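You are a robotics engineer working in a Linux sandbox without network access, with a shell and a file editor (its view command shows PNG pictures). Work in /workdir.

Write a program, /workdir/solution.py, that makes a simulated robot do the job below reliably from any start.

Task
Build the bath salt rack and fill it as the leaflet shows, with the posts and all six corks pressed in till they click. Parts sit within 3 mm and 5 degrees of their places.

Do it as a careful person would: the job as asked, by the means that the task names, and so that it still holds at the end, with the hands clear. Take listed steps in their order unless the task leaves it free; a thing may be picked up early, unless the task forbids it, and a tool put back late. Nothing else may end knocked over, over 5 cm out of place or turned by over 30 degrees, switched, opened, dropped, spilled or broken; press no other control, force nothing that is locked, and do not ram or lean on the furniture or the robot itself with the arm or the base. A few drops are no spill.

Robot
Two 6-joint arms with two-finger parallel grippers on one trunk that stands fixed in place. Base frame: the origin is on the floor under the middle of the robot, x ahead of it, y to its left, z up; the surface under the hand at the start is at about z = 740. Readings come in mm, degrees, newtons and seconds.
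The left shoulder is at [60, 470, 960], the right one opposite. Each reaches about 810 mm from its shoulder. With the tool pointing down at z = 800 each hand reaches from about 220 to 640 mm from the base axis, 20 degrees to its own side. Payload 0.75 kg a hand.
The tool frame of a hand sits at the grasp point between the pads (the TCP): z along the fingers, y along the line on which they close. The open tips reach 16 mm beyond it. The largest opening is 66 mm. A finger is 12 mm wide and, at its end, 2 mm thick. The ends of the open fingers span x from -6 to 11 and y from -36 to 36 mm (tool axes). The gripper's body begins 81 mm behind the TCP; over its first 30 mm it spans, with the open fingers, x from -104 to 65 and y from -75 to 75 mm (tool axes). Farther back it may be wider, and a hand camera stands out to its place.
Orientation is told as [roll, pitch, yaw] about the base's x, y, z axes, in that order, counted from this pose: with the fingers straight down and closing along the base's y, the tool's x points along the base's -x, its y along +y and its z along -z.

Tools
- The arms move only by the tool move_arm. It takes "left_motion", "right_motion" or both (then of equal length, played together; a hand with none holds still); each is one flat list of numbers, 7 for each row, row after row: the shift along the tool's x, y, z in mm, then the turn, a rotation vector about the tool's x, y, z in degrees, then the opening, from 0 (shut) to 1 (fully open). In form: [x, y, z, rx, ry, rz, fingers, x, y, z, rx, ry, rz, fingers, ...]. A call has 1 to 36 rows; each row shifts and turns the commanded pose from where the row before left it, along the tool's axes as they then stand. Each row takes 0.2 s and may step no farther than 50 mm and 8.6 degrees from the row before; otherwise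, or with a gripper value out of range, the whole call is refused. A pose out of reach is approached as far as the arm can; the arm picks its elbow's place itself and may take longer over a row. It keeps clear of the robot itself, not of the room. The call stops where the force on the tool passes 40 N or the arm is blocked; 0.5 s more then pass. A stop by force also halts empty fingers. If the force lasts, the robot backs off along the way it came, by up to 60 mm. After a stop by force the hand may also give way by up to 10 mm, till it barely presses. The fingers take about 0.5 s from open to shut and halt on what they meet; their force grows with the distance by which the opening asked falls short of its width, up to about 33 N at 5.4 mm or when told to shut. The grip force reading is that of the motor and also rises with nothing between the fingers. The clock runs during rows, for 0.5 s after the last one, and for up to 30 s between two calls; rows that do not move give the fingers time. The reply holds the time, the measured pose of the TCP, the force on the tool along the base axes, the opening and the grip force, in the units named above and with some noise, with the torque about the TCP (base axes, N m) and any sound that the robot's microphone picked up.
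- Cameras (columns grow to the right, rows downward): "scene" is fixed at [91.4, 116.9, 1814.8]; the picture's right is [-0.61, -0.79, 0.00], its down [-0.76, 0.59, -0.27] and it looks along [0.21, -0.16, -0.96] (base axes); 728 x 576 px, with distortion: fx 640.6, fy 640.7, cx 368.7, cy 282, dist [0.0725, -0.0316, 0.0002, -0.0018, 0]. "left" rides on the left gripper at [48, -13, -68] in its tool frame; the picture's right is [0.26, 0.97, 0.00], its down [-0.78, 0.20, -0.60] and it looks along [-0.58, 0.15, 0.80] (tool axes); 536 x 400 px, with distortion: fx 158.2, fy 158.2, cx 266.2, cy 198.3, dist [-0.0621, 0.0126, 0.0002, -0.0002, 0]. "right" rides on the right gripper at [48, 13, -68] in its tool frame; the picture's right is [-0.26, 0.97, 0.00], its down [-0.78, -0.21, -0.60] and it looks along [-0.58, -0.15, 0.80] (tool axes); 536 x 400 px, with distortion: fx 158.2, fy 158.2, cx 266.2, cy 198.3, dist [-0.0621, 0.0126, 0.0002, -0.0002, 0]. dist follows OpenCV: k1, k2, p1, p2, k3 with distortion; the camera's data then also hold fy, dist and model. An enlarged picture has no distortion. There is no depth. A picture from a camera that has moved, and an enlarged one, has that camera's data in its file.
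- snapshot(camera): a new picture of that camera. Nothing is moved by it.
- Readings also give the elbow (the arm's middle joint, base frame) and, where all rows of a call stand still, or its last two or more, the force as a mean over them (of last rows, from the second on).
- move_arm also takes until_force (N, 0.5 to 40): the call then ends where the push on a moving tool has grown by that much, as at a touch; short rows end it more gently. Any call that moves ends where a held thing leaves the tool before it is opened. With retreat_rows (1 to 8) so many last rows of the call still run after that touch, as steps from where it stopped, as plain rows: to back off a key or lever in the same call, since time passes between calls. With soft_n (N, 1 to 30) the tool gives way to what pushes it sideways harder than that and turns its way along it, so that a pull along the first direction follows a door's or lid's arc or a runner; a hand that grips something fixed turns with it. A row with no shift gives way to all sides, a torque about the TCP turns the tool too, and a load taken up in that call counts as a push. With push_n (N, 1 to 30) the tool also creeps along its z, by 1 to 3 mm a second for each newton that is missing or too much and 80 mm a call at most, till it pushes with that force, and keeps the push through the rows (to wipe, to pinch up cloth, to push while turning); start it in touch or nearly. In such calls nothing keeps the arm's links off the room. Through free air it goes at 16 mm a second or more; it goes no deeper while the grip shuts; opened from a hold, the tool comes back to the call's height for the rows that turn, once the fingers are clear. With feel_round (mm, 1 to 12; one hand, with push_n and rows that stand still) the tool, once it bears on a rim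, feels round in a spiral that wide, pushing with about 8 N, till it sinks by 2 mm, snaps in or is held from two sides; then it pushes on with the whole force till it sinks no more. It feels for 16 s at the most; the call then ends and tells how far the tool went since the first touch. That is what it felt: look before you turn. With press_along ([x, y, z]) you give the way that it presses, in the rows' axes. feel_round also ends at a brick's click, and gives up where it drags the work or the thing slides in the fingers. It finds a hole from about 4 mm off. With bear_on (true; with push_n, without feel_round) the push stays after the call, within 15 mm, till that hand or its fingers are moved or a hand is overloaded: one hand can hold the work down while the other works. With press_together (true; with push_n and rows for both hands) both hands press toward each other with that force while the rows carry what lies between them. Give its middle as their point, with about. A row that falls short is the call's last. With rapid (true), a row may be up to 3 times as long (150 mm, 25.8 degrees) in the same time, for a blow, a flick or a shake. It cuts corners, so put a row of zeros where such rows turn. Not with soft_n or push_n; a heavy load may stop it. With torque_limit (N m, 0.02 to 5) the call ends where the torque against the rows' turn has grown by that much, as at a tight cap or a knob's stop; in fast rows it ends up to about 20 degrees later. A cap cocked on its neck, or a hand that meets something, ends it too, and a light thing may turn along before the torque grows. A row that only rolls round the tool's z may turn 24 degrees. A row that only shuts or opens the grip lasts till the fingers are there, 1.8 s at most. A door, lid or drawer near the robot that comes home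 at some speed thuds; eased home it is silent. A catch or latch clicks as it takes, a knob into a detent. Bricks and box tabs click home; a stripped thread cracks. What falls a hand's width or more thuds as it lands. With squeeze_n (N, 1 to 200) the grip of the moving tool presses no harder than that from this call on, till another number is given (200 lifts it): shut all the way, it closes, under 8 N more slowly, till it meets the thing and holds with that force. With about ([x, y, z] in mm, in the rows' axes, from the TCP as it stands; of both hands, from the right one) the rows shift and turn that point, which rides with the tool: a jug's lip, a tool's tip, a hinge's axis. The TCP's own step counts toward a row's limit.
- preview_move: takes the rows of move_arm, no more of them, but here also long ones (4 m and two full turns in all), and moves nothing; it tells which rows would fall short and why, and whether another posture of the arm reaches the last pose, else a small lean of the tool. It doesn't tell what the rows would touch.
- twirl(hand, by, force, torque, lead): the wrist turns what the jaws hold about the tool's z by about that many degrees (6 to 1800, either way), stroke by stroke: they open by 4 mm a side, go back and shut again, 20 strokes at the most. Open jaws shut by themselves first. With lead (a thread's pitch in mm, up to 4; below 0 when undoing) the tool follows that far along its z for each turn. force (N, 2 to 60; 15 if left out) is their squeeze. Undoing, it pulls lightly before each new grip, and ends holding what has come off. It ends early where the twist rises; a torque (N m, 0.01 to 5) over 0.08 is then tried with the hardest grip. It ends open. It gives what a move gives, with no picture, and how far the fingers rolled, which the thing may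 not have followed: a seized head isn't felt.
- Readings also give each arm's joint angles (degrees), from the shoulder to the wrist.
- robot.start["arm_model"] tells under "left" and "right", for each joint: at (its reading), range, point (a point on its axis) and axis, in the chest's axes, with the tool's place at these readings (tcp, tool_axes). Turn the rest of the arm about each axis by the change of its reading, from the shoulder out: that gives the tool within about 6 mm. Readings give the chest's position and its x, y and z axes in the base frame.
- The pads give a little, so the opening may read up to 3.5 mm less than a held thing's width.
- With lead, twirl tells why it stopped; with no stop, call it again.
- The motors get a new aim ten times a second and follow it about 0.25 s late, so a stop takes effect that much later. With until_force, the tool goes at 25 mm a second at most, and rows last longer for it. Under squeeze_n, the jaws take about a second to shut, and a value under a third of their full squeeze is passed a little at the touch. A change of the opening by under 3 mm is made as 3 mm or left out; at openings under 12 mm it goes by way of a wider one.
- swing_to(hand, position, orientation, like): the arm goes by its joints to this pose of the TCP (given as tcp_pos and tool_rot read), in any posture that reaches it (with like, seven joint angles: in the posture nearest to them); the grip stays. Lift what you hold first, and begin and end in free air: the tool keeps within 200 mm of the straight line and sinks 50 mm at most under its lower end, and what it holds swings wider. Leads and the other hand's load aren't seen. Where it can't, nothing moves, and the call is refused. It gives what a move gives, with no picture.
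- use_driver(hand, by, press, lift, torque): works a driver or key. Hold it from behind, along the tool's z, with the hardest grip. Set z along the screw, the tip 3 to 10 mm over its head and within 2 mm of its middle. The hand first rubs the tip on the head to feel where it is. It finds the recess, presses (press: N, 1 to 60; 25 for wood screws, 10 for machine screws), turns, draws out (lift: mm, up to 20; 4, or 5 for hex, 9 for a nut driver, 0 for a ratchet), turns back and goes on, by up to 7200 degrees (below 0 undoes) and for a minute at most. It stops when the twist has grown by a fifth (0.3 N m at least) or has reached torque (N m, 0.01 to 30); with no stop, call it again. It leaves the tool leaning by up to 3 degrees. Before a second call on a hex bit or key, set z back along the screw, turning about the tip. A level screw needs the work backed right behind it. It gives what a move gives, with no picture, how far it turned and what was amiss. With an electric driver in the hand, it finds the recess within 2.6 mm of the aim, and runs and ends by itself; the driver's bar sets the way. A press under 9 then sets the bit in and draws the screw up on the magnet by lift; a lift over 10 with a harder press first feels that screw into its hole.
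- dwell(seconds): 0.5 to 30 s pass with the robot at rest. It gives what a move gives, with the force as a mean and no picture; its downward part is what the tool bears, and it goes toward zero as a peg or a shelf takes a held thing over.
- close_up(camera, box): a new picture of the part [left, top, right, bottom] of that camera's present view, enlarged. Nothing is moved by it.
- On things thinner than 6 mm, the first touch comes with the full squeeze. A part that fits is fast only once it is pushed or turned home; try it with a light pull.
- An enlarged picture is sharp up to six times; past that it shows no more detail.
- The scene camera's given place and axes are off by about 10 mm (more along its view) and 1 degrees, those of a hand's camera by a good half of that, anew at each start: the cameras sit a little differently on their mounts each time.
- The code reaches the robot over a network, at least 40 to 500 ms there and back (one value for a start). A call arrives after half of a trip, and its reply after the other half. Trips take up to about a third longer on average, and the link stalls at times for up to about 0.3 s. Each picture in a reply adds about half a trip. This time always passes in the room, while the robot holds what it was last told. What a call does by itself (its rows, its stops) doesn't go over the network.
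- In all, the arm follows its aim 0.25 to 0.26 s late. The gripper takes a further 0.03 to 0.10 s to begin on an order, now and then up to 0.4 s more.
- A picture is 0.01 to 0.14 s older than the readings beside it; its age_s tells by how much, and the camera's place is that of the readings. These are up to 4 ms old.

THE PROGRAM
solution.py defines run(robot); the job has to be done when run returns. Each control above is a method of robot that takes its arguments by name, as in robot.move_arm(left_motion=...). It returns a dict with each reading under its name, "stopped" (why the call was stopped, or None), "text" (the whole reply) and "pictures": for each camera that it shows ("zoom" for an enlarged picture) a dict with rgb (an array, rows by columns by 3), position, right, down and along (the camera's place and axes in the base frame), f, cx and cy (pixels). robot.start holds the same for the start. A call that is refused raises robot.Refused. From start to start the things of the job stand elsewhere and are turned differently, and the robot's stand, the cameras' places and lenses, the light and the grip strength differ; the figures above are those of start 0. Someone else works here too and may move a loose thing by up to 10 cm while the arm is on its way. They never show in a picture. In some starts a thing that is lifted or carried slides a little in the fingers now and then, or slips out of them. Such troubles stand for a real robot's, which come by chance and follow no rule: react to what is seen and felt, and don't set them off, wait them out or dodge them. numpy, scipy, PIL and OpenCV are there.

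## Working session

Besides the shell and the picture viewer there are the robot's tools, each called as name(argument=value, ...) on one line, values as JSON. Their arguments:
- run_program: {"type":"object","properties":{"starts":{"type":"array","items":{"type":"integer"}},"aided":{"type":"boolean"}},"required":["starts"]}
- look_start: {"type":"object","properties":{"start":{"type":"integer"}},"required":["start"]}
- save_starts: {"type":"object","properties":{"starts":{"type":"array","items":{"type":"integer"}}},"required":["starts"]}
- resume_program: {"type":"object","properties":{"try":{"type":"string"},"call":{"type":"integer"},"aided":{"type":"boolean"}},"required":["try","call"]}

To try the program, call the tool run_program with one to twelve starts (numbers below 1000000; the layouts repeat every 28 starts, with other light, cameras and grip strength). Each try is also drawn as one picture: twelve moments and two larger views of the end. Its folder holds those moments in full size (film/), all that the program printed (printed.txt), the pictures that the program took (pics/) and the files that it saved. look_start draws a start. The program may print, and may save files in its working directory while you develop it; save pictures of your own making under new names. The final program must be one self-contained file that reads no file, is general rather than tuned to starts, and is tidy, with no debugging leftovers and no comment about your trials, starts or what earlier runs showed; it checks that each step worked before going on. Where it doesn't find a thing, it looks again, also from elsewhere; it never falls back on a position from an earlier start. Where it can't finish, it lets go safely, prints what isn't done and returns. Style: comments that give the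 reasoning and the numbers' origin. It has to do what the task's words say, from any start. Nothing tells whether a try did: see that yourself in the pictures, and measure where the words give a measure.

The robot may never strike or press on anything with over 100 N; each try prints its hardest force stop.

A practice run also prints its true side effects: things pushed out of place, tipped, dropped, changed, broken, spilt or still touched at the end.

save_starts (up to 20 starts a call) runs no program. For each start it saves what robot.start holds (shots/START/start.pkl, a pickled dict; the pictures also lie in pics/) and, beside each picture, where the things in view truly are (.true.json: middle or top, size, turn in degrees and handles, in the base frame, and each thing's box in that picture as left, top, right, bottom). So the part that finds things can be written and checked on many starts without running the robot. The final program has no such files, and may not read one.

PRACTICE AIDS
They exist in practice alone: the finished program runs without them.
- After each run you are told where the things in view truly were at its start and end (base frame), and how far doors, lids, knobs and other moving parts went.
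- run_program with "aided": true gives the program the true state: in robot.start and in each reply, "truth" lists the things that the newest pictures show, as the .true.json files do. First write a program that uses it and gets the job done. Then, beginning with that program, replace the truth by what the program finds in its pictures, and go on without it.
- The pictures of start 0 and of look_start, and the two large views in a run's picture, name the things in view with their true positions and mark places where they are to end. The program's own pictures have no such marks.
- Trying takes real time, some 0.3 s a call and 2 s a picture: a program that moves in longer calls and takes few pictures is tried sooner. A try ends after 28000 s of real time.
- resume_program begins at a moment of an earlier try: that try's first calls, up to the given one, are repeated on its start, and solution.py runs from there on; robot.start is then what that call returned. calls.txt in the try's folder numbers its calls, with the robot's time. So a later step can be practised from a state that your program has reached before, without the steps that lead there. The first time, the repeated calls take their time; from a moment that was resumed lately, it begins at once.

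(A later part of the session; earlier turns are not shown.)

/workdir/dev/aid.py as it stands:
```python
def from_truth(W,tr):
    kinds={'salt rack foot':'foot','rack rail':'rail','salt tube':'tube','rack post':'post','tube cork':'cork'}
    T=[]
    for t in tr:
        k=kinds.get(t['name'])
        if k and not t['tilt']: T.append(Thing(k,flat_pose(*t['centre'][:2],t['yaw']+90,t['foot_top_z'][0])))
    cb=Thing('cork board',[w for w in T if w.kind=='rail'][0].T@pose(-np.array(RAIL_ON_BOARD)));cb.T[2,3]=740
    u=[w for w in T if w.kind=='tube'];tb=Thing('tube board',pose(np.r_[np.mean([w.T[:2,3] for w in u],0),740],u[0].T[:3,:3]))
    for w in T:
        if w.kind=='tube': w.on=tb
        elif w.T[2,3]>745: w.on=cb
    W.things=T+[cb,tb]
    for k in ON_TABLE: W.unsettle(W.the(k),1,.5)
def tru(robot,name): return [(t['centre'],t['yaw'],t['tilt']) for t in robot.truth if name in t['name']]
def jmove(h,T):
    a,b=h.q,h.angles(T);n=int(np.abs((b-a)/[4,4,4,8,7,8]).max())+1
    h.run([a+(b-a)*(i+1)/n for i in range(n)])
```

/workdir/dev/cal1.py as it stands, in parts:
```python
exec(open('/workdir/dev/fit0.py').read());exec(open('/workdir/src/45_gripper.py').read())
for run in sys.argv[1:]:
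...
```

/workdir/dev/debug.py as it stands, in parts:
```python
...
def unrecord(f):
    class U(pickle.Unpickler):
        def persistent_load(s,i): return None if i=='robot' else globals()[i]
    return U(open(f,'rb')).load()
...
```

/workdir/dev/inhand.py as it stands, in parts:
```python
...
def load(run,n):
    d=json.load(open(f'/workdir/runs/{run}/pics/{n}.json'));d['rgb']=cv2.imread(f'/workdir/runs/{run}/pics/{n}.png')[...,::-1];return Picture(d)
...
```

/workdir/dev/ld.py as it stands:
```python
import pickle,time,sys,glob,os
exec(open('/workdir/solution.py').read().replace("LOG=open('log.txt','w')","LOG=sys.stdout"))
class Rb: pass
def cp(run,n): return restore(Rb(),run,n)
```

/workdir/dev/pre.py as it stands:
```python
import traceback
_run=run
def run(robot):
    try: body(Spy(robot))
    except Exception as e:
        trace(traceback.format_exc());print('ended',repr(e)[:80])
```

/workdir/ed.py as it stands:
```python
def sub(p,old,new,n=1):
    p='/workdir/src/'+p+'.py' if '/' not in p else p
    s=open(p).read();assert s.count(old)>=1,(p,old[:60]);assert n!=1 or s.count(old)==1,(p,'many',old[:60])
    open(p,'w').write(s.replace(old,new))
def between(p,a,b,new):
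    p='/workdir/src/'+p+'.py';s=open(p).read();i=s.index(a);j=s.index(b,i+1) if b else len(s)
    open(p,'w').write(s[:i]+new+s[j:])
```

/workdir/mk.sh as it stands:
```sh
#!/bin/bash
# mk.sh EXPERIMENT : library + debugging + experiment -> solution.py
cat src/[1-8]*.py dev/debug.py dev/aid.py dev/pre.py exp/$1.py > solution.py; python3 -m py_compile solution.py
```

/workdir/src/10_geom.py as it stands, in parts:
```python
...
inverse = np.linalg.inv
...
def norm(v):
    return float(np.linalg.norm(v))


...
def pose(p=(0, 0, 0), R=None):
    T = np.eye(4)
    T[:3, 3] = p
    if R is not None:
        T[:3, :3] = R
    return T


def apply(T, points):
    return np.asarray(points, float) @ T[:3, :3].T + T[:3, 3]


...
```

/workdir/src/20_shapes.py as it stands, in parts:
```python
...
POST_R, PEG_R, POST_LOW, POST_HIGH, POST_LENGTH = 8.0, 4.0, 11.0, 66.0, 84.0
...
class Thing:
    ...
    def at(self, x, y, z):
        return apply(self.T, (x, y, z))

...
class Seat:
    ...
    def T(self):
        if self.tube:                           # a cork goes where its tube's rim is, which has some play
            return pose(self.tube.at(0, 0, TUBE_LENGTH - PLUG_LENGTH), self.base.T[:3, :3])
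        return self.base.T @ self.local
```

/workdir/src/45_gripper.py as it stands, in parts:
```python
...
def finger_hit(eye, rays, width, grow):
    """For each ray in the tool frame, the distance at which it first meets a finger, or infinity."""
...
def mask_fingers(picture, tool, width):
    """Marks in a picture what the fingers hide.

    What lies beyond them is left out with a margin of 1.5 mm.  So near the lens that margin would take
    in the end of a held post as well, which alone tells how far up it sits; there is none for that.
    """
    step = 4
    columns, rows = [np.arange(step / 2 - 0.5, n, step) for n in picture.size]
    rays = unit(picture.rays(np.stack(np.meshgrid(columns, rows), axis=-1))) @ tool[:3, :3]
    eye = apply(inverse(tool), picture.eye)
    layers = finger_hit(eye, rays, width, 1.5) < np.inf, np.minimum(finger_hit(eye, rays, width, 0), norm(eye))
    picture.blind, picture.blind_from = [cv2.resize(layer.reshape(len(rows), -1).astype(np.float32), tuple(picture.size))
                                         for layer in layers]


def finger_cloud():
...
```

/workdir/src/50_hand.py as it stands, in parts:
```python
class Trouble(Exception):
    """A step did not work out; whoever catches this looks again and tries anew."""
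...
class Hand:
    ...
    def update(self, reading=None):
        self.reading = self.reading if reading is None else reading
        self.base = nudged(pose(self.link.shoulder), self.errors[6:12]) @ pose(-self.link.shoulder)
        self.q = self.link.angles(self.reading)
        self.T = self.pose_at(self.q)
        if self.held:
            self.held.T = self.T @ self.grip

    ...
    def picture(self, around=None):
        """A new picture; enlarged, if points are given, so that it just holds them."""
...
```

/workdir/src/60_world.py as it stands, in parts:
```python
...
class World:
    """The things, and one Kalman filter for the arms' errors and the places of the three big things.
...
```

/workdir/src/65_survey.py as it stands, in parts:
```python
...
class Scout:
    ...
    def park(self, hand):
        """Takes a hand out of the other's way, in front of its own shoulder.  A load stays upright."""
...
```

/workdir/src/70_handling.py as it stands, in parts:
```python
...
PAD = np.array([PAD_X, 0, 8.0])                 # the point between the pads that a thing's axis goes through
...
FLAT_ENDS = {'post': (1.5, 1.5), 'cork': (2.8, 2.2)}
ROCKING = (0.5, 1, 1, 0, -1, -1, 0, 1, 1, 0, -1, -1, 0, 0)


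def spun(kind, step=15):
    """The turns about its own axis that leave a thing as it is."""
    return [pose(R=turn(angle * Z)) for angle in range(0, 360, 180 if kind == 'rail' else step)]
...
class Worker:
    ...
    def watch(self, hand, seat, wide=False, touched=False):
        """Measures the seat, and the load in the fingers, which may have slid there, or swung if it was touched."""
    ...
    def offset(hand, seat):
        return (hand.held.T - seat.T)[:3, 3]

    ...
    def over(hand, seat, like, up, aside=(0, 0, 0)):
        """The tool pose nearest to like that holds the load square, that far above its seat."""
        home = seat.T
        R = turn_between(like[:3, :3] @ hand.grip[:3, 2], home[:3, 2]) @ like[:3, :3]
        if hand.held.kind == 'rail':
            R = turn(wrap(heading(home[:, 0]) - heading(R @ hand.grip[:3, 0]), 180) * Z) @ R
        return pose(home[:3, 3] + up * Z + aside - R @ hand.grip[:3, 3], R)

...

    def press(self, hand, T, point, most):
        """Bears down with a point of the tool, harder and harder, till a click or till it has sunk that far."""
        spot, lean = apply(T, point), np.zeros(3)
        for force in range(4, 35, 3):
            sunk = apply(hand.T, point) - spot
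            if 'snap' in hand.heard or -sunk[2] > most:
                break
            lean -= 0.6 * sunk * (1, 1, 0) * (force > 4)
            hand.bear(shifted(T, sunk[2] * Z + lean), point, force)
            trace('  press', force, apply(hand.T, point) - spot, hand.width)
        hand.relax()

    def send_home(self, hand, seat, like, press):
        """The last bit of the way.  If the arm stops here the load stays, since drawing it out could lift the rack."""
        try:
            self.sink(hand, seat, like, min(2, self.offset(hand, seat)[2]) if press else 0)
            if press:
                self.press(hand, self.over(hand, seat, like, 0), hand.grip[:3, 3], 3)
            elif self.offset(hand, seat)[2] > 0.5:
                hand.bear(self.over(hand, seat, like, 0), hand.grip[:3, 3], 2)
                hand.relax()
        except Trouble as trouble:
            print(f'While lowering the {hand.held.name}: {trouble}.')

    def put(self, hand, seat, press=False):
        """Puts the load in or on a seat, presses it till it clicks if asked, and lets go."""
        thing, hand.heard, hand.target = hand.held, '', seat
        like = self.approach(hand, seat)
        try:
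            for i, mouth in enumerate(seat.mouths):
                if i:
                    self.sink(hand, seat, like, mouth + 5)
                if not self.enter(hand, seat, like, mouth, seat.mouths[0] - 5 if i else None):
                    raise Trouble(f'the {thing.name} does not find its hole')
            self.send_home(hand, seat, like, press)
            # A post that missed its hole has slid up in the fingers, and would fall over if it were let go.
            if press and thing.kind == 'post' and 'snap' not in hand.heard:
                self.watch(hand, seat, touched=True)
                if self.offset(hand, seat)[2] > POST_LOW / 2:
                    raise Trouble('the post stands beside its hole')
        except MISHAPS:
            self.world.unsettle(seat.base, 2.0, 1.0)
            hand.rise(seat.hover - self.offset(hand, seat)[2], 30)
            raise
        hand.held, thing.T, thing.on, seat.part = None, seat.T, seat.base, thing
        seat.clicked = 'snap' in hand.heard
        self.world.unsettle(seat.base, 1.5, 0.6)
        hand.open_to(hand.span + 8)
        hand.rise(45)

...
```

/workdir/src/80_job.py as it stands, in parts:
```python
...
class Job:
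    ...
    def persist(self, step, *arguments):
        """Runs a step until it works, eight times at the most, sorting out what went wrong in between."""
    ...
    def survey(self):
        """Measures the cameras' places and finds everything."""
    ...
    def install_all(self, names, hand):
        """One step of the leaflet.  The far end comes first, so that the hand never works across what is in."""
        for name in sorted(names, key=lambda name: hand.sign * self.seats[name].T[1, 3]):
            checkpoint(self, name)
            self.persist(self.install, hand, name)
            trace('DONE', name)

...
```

View /tmp/m.png

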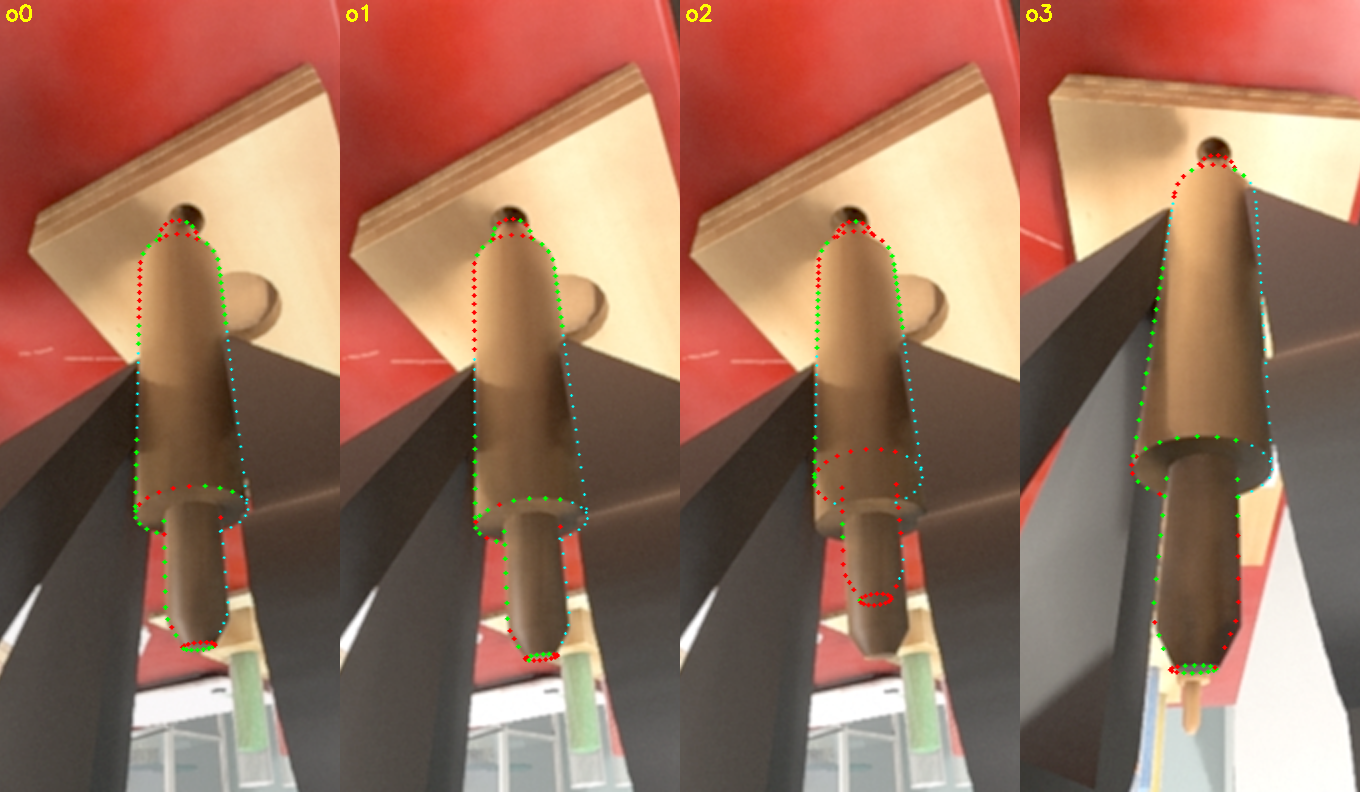

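```bash
cd /workdir && cat > dev/t40.py <<'EOF'
"""old vs new finger mask on recorded watches"""
import os;os.environ['OMP_NUM_THREADS']=os.environ['OPENBLAS_NUM_THREADS']='1'
exec(open('/workdir/dev/ld.py').read());cv2.setNumThreads(1)
last=[0]
def trace(*a):
    if a[0]=='  refine' and not last[1:]: last.append(a[2])
def show(*a):pass
def record(*a):pass
part,runs=int(sys.argv[1]),sys.argv[3:];out=[]
for d in sorted(sum([glob.glob(f'/workdir/runs/{r}_*') for r in runs],[]))[part::2]:
    for f in sorted(glob.glob(d+'/rec/*watch.pkl')):
        try: w,pics,hand,seat,wide,touched=unrecord(f)
        except Exception as e: continue
        thing=hand.held;T0,G0=thing.T,hand.grip;w.world.look=lambda *a:pics;seat.tube,tube=seat.tube,seat.tube and seat.tube.T
        row=dict(f=f[14:],kind=thing.kind,wide=wide,touched=touched,before=G0)
        for mode in ('old','new'):
            thing.T,hand.grip=T0,G0
            for p in pics:
                mask_fingers(p,hand.T,hand.width)
                if mode=='old': p.blind_from=0*p.blind
            ms=[];rf=World.refine
            def spy(self,pictures,th,*a,**k):
                if th is not thing: return True
                del last[1:];r=rf(self,pictures,th,*a,**k);ms.append(last[1]);return r
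            World.refine=spy
            try: w.watch(hand,seat,wide,touched);row[mode]=hand.grip,ms
            except Trouble: row[mode]=None,ms
            World.refine=rf
        out.append(row)
    pickle.dump(out,open(f'/tmp/{sys.argv[2]}{part}.pkl','wb'))
EOF
(timeout 3000 python3 dev/t40.py 0 w 037 036 > /tmp/w0.log 2>&1 & timeout 3000 python3 dev/t40.py 1 w 037 036 > /tmp/w1.log 2>&1 & wait); tail -3 /tmp/w0.log /tmp/w1.log
```

```text
Still running in the background as job /tmp/bash_jobs.1000/acdc2960a6cf (pid 12560).
```

```bash
cd /workdir && cat /tmp/bash_jobs.1000/acdc2960a6cf/stdout | tail -8; cat > dev/t41.py <<'EOF'
exec(open('/workdir/dev/ld.py').read())
R=sum([pickle.load(open(f'/tmp/{sys.argv[1]}{i}.pkl','rb')) for i in (0,1)],[])
for kind in ('post','rail','tube','cork'):
    rows=[r for r in R if r['kind']==kind];print(kind,len(rows))
    for mode in ('old','new'):
        ok=[r for r in rows if r[mode][0] is not None]
        m=np.array([r[mode][1][-1] for r in ok])
        # repeatability of the tip between the wide look and the next one
        rep=np.array([(b[mode][0]-a[mode][0])[:3,3] for a,b in zip(ok,ok[1:]) if a['wide'] and not b['wide'] and not b['touched'] and a['f'][:14]==b['f'][:14]] or [[0,0,0]])
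        print('  ',mode,'failed',len(rows)-len(ok),'match 5/50%%: %.2f %.2f'%tuple(np.percentile(m,[5,50])),'second search',sum(len(r[mode][1])>1 for r in rows),'repeat 90%% %s max %s'%(np.percentile(np.abs(rep),90,axis=0),np.abs(rep).max(axis=0)))
    both=[r for r in rows if r['old'][0] is not None and r['new'][0] is not None]
    d=np.array([(r['new'][0]-r['old'][0])[:3,3] for r in both]);print('   new-old median',np.median(d,axis=0),'90%',np.percentile(np.abs(d),90,axis=0))
    for r,e in list(zip(both,d)):
        if norm(e)>3: print('     ',r['f'][:23],int(r['touched']),e,[('%.1f'%apply(inverse(G),PAD)[2]) for G in (r['before'],r['old'][0],r['new'][0])],r['old'][1][-1],r['new'][1][-1])
EOF
python3 dev/t41.py w | cut -c1-150 | head -70
```

```text
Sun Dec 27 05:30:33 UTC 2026
post 102
   old failed 0 match 5/50%: 0.57 0.72 second search 19 repeat 90% [0.7 0.3 0.6] max [0.9 0.4 1. ]
   new failed 0 match 5/50%: 0.59 0.73 second search 17 repeat 90% [0.8 0.3 0.5] max [1.1 0.4 1.1]
   new-old median [ 0. -0. -0.] 90% [0.2 0.1 0.3]
      036_start120/rec/0143_w 1 [ 1.2  0.3 -3.2] ['45.0', '47.7', '45.0'] 0.6 0.61
rail 22
   old failed 0 match 5/50%: 0.84 0.86 second search 0 repeat 90% [0. 0. 0.] max [0 0 0]
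   new failed 0 match 5/50%: 0.84 0.86 second search 0 repeat 90% [0. 0. 0.] max [0 0 0]
   new-old median [-0. -0.  0.] 90% [0. 0. 0.]
tube 267
   old failed 0 match 5/50%: 0.61 0.73 second search 25 repeat 90% [0.3 0.2 1. ] max [6.5 2.9 2.2]
   new failed 0 match 5/50%: 0.62 0.74 second search 17 repeat 90% [0.3 0.2 0.7] max [1.3 0.6 1.9]
   new-old median [-0. -0.  0.] 90% [0.1 0.1 0.4]
      036_start130/rec/0244_w 0 [ 6.8 -2.9 -1.2] ['89.2', '87.4', '88.8'] 0.61 0.58
cork 335
   old failed 0 match 5/50%: 0.60 0.74 second search 38 repeat 90% [0.8 0.2 0.9] max [2.9 1.5 5.6]
   new failed 0 match 5/50%: 0.61 0.74 second search 45 repeat 90% [0.7 0.2 0.8] max [2.8 1.5 2.5]
   new-old median [0. 0. 0.] 90% [0.2 0.1 0.4]
      037_start155/rec/0045_w 0 [-3.  -1.1  3. ] ['22.0', '20.2', '24.3'] 0.73 0.83
      036_start125/rec/0368_w 0 [-1.9 -0.6  5.3] ['22.3', '17.9', '22.6'] 0.66 0.62
      036_start125/rec/0545_w 0 [-2.4 -0.4  3.1] ['11.1', '10.9', '7.0'] 0.68 0.73
```

```bash
cd /workdir && cat > /tmp/e3.py <<'EOF'
import sys; sys.path.insert(0,'/workdir')
from ed import *
H='70_handling'
sub(H,"ROCKING = (","""# Pushes (N): enough to click a post, yet too little to slide it up between the pads; and the hardest one,
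# which is over the 30 N that the task names for push fits and under the arm's own stop at 40 N.
POST_PUSH, HARDEST_PUSH = 13, 34
ROCKING = (""")
sub(H,"""# Pushes (N): enough to click a post, yet too little to slide it up between the pads; and the hardest one,
# which is over the 30 N that the task names for push fits and under the arm's own stop at 40 N.
POST_PUSH, HARDEST_PUSH = 13, 34
ROCKING = (0.5, 1, 1, 0, -1, -1, 0, 1, 1, 0, -1, -1, 0, 0)
""","""ROCKING = (0.5, 1, 1, 0, -1, -1, 0, 1, 1, 0, -1, -1, 0, 0)
# Pushes (N): enough to click a post, yet too little to slide it up between the pads; and the hardest one,
# which is over the 30 N that the task names for push fits and under the arm's own stop at 40 N.
POST_PUSH, HARDEST_PUSH = 13, 34
""")
sub(H,"def press(self, hand, T, point, most):","def press(self, hand, T, point, most, hardest=HARDEST_PUSH):")
sub(H,"for force in range(4, 35, 3):","for force in range(4, hardest + 1, 3):")
sub(H,"def send_home(self, hand, seat, like, press):","def send_home(self, hand, seat, like, push):")
sub(H,"""if press else 0)
            if press:
                self.press(hand, self.over(hand, seat, like, 0), hand.grip[:3, 3], 3)
""","""if push else 0)
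            if push:
                self.press(hand, self.over(hand, seat, like, 0), hand.grip[:3, 3], 3, push)
""")
sub(H,"""            self.send_home(hand, seat, like, press)
            # A post that missed its hole has slid up in the fingers, and would fall over if it were let go.
            if press and thing.kind == 'post' and 'snap' not in hand.heard:
                self.watch(hand, seat, touched=True)
                if self.offset(hand, seat)[2] > POST_LOW / 2:
                    raise Trouble('the post stands beside its hole')
""","""            self.send_home(hand, seat, like, press * (POST_PUSH if thing.kind == 'post' else HARDEST_PUSH))
            # A post that missed its hole would swing aside if it were pressed harder, and fall over if let go.
            if press and thing.kind == 'post' and 'snap' not in hand.heard:
                self.watch(hand, seat, touched=True)
                if self.offset(hand, seat)[2] > POST_LOW / 2:
                    raise Trouble('the post stands beside its hole')
                self.send_home(hand, seat, like, HARDEST_PUSH)
""")
sub('45_gripper',"""    layers = finger_hit(eye, rays, width, 1.5) < np.inf, np.minimum(finger_hit(eye, rays, width, 0), norm(eye))
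    picture.blind, picture.blind_from = [cv2.resize(layer.reshape(len(rows), -1).astype(np.float32), tuple(picture.size))
                                         for layer in layers]
""","""    picture.blind, picture.blind_from = [
        cv2.resize(layer.reshape(len(rows), -1).astype(np.float32), tuple(picture.size))
        for layer in (finger_hit(eye, rays, width, 1.5) < np.inf, finger_hit(eye, rays, width, 0).clip(0, norm(eye)))]
""")
sub('45_gripper',"""    What lies beyond them is left out with a margin of 1.5 mm.  So near the lens that margin would take
    in the end of a held post as well, which alone tells how far up it sits; there is none for that.
""","""    What lies beyond the TCP is left out with a margin of 1.5 mm.  What is nearer gets none, since the
    margin would cover the upper end of a held post, which alone tells how far up it sits.
""")
EOF
python3 /tmp/e3.py; cat > exp/inject2.py <<'EOF'
def body(robot):
    global POST_PUSH
    approach=Worker.approach;n=[0]
    def approach2(w,hand,seat):
        like=approach(w,hand,seat);n[0]+=1
        if n[0]==1:
            hand.grip=hand.grip@pose((2.5,2.5,-9));hand.update();trace('INJECTED wrong grip')
        return like
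    Worker.approach=approach2
    job=Job(robot);job.survey();job.persist(job.set_foot)
    names=sorted(['left post','right post'],key=lambda name:-job.seats[name].T[1,3])
    job.install_all(names[:1],job.world.right)
    POST_PUSH=4
    job.install_all(names[1:],job.world.right)
    job.scout.park(job.world.right)
    print([(k,s.done,s.clicked) for k,s in job.seats.items() if 'post' in k])
EOF
./mk.sh inject2
```

```text
(no output)
```

run_program(starts=[176,109,120], aided=true)

```text
start 176: the program ran to its end; ended at 280 s after 132 calls; force stops 0; side effects: none; picture: runs/042_start176/film.png
truly, at the start (base frame, mm): salt rack foot middle [549.0, -40.0, 750.0], turned -88.0 degrees; rack rail middle [587.0, -355.0, 764.0], turned -90.0 degrees; salt tube middle [558.0, 246.0, 802.0], turned -89.0 degrees; salt tube middle [470.0, 164.0, 802.0], turned -89.0 degrees; salt tube middle [466.0, 324.0, 802.0], turned -89.0 degrees; salt tube middle [560.0, 166.0, 802.0], turned -89.0 degrees; salt tube middle [468.0, 244.0, 802.0], turned -89.0 degrees; salt tube middle [556.0, 326.0, 802.0], turned -89.0 degrees; rack post middle [450.0, -445.0, 792.0], turned -90.0 degrees; rack post middle [510.0, -445.0, 792.0], turned -90.0 degrees; tube cork middle [409.0, -284.0, 752.0], turned -55.0 degrees; tube cork middle [407.0, -438.0, 752.0], turned -107.0 degrees; tube cork middle [414.0, -191.0, 752.0], turned -112.0 degrees; tube cork middle [510.0, -255.0, 762.0], turned -90.0 degrees; tube cork middle [636.0, -330.0, 752.0], turned 175.0 degrees; tube cork middle [554.0, -405.0, 760.0], turned 90.0 degrees
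truly, at the end (base frame, mm): salt rack foot middle [426.0, -41.0, 750.0], turned -92.0 degrees; rack rail middle [586.0, -355.0, 764.0], turned -90.0 degrees; salt tube middle [558.0, 246.0, 802.0], turned -89.0 degrees; salt tube middle [470.0, 164.0, 802.0], turned -89.0 degrees; salt tube middle [466.0, 324.0, 802.0], turned -89.0 degrees; salt tube middle [560.0, 166.0, 802.0], turned -89.0 degrees; salt tube middle [468.0, 244.0, 802.0], turned -89.0 degrees; salt tube middle [556.0, 326.0, 802.0], turned -89.0 degrees; rack post middle [431.0, 79.0, 791.0], turned -82.0 degrees; rack post middle [422.0, -161.0, 791.0], turned -85.0 degrees; tube cork middle [409.0, -284.0, 752.0], turned -55.0 degrees; tube cork middle [407.0, -438.0, 752.0], turned -107.0 degrees; tube cork middle [448.0, -556.0, 752.0], turned -126.0 degrees; tube cork middle [510.0, -255.0, 762.0], turned -90.0 degrees; tube cork middle [636.0, -330.0, 752.0], turned 175.0 degrees; tube cork middle [553.0, -406.0, 760.0], turned 90.0 degrees
[('left post', True, True), ('right post', True, True)]

start 109: the program ran to its end; ended at 276 s after 128 calls; force stops 0; side effects: none; picture: runs/042_start109/film.png
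truly, at the start (base frame, mm): salt rack foot middle [544.0, -52.0, 750.0], turned -100.0 degrees; rack rail middle [587.0, -355.0, 764.0], turned -90.0 degrees; salt tube middle [553.0, 237.0, 802.0], turned -88.0 degrees; salt tube middle [467.0, 153.0, 802.0], turned -88.0 degrees; salt tube middle [460.0, 313.0, 802.0], turned -88.0 degrees; salt tube middle [557.0, 157.0, 802.0], turned -88.0 degrees; salt tube middle [463.0, 233.0, 802.0], turned -88.0 degrees; salt tube middle [550.0, 316.0, 802.0], turned -88.0 degrees; rack post middle [450.0, -445.0, 792.0], turned -90.0 degrees; rack post middle [510.0, -445.0, 792.0], turned -90.0 degrees; tube cork middle [450.0, -255.0, 762.0], turned -90.0 degrees; tube cork middle [410.0, -406.0, 752.0], turned 135.0 degrees; tube cork middle [510.0, -254.0, 762.0], turned -11.0 degrees; tube cork middle [423.0, -199.0, 752.0], turned -34.0 degrees; tube cork middle [404.0, -320.0, 752.0], turned -110.0 degrees; tube cork middle [510.0, -375.0, 762.0], turned -90.0 degrees
truly, at the end (base frame, mm): salt rack foot middle [420.0, -55.0, 750.0], turned -92.0 degrees; rack rail middle [587.0, -355.0, 764.0], turned -90.0 degrees; salt tube middle [553.0, 237.0, 802.0], turned -88.0 degrees; salt tube middle [467.0, 153.0, 802.0], turned -88.0 degrees; salt tube middle [460.0, 313.0, 802.0], turned -88.0 degrees; salt tube middle [557.0, 157.0, 802.0], turned -88.0 degrees; salt tube middle [463.0, 233.0, 802.0], turned -88.0 degrees; salt tube middle [550.0, 316.0, 802.0], turned -88.0 degrees; rack post middle [424.0, 65.0, 791.0], turned 23.0 degrees; rack post middle [417.0, -175.0, 791.0], turned -74.0 degrees; tube cork middle [450.0, -255.0, 762.0], turned -90.0 degrees; tube cork middle [410.0, -406.0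, 752.0], turned 135.0 degrees; tube cork middle [510.0, -254.0, 762.0], turned -11.0 degrees; tube cork middle [431.0, -564.0, 752.0], turned -51.0 degrees; tube cork middle [404.0, -320.0, 752.0], turned -110.0 degrees; tube cork middle [510.0, -375.0, 762.0], turned -90.0 degrees
[('left post', True, True), ('right post', True, True)]

start 120: the program ran to its end; ended at 324 s after 139 calls; force stops 0; side effects: none; picture: runs/042_start120/film.png
truly, at the start (base frame, mm): salt rack foot middle [549.0, -40.0, 750.0], turned -88.0 degrees; rack rail middle [587.0, -355.0, 764.0], turned -90.0 degrees; salt tube middle [558.0, 246.0, 802.0], turned -89.0 degrees; salt tube middle [470.0, 164.0, 802.0], turned -89.0 degrees; salt tube middle [466.0, 324.0, 802.0], turned -89.0 degrees; salt tube middle [560.0, 166.0, 802.0], turned -89.0 degrees; salt tube middle [468.0, 244.0, 802.0], turned -89.0 degrees; salt tube middle [556.0, 326.0, 802.0], turned -89.0 degrees; rack post middle [450.0, -445.0, 792.0], turned -90.0 degrees; rack post middle [510.0, -445.0, 792.0], turned -90.0 degrees; tube cork middle [409.0, -284.0, 752.0], turned -55.0 degrees; tube cork middle [407.0, -438.0, 752.0], turned -108.0 degrees; tube cork middle [414.0, -191.0, 752.0], turned -112.0 degrees; tube cork middle [510.0, -255.0, 762.0], turned -90.0 degrees; tube cork middle [636.0, -330.0, 752.0], turned 175.0 degrees; tube cork middle [554.0, -406.0, 760.0], turned 90.0 degrees
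truly, at the end (base frame, mm): salt rack foot middle [427.0, -40.0, 750.0], turned -91.0 degrees; rack rail middle [587.0, -355.0, 764.0], turned -90.0 degrees; salt tube middle [558.0, 246.0, 802.0], turned -89.0 degrees; salt tube middle [470.0, 164.0, 802.0], turned -89.0 degrees; salt tube middle [466.0, 324.0, 802.0], turned -89.0 degrees; salt tube middle [560.0, 166.0, 802.0], turned -89.0 degrees; salt tube middle [468.0, 244.0, 802.0], turned -89.0 degrees; salt tube middle [556.0, 326.0, 802.0], turned -89.0 degrees; rack post middle [430.0, 80.0, 791.0], turned -95.0 degrees; rack post middle [425.0, -160.0, 791.0], turned -85.0 degrees; tube cork middle [409.0, -284.0, 752.0], turned -55.0 degrees; tube cork middle [407.0, -438.0, 752.0], turned -108.0 degrees; tube cork middle [427.0, -562.0, 753.0], turned -76.0 degrees; tube cork middle [510.0, -255.0, 762.0], turned -90.0 degrees; tube cork middle [636.0, -330.0, 752.0], turned 175.0 degrees; tube cork middle [554.0, -406.0, 760.0], turned 90.0 degrees
[('left post', True, True), ('right post', True, True)]
```

```bash
cd /workdir && python3 dev/final.py && awk 'length>120' solution.py | wc -l && wc -l solution.py && md5sum solution.py && python3 -c "import ast,sys; ast.parse(open('solution.py').read())" && grep -n -i -E "inject|trace\(|checkpoint|record\(|open\(|truth|start [0-9]|TODO|debug" solution.py | head -20
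```

```text
2373 lines; longer than 125: 0 max 120
0
2372 solution.py
d34ebe2b4dc3f5e99fcbc7967dd49fe6  solution.py
620:def mouth_is_open(picture, tube):
1985:            if not seat.tube or mouth_is_open(pictures[-1], seat.tube):
```

```bash
cd /workdir && ls && ls runs 2>/dev/null | tail -30
```

```text
L
__pycache__
dev
ed.py
exp
log.txt
mk.sh
pics
runs
shots
solution.py
src
start0
038_start6
038_start7
039_start168
039_start169
039_start172
039_start174
039_start175
039_start177
039_start179
039_start181
039_start182
039_start186
039_start187
039_start188
040_start170
040_start171
040_start173
040_start176
040_start178
040_start180
040_start183
040_start184
040_start185
040_start189
040_start190
040_start191
041_start176
042_start109
042_start120
042_start176
```

```bash
cd /workdir && cp solution.py dev/solution_043.py
```

```text
(no output)
```

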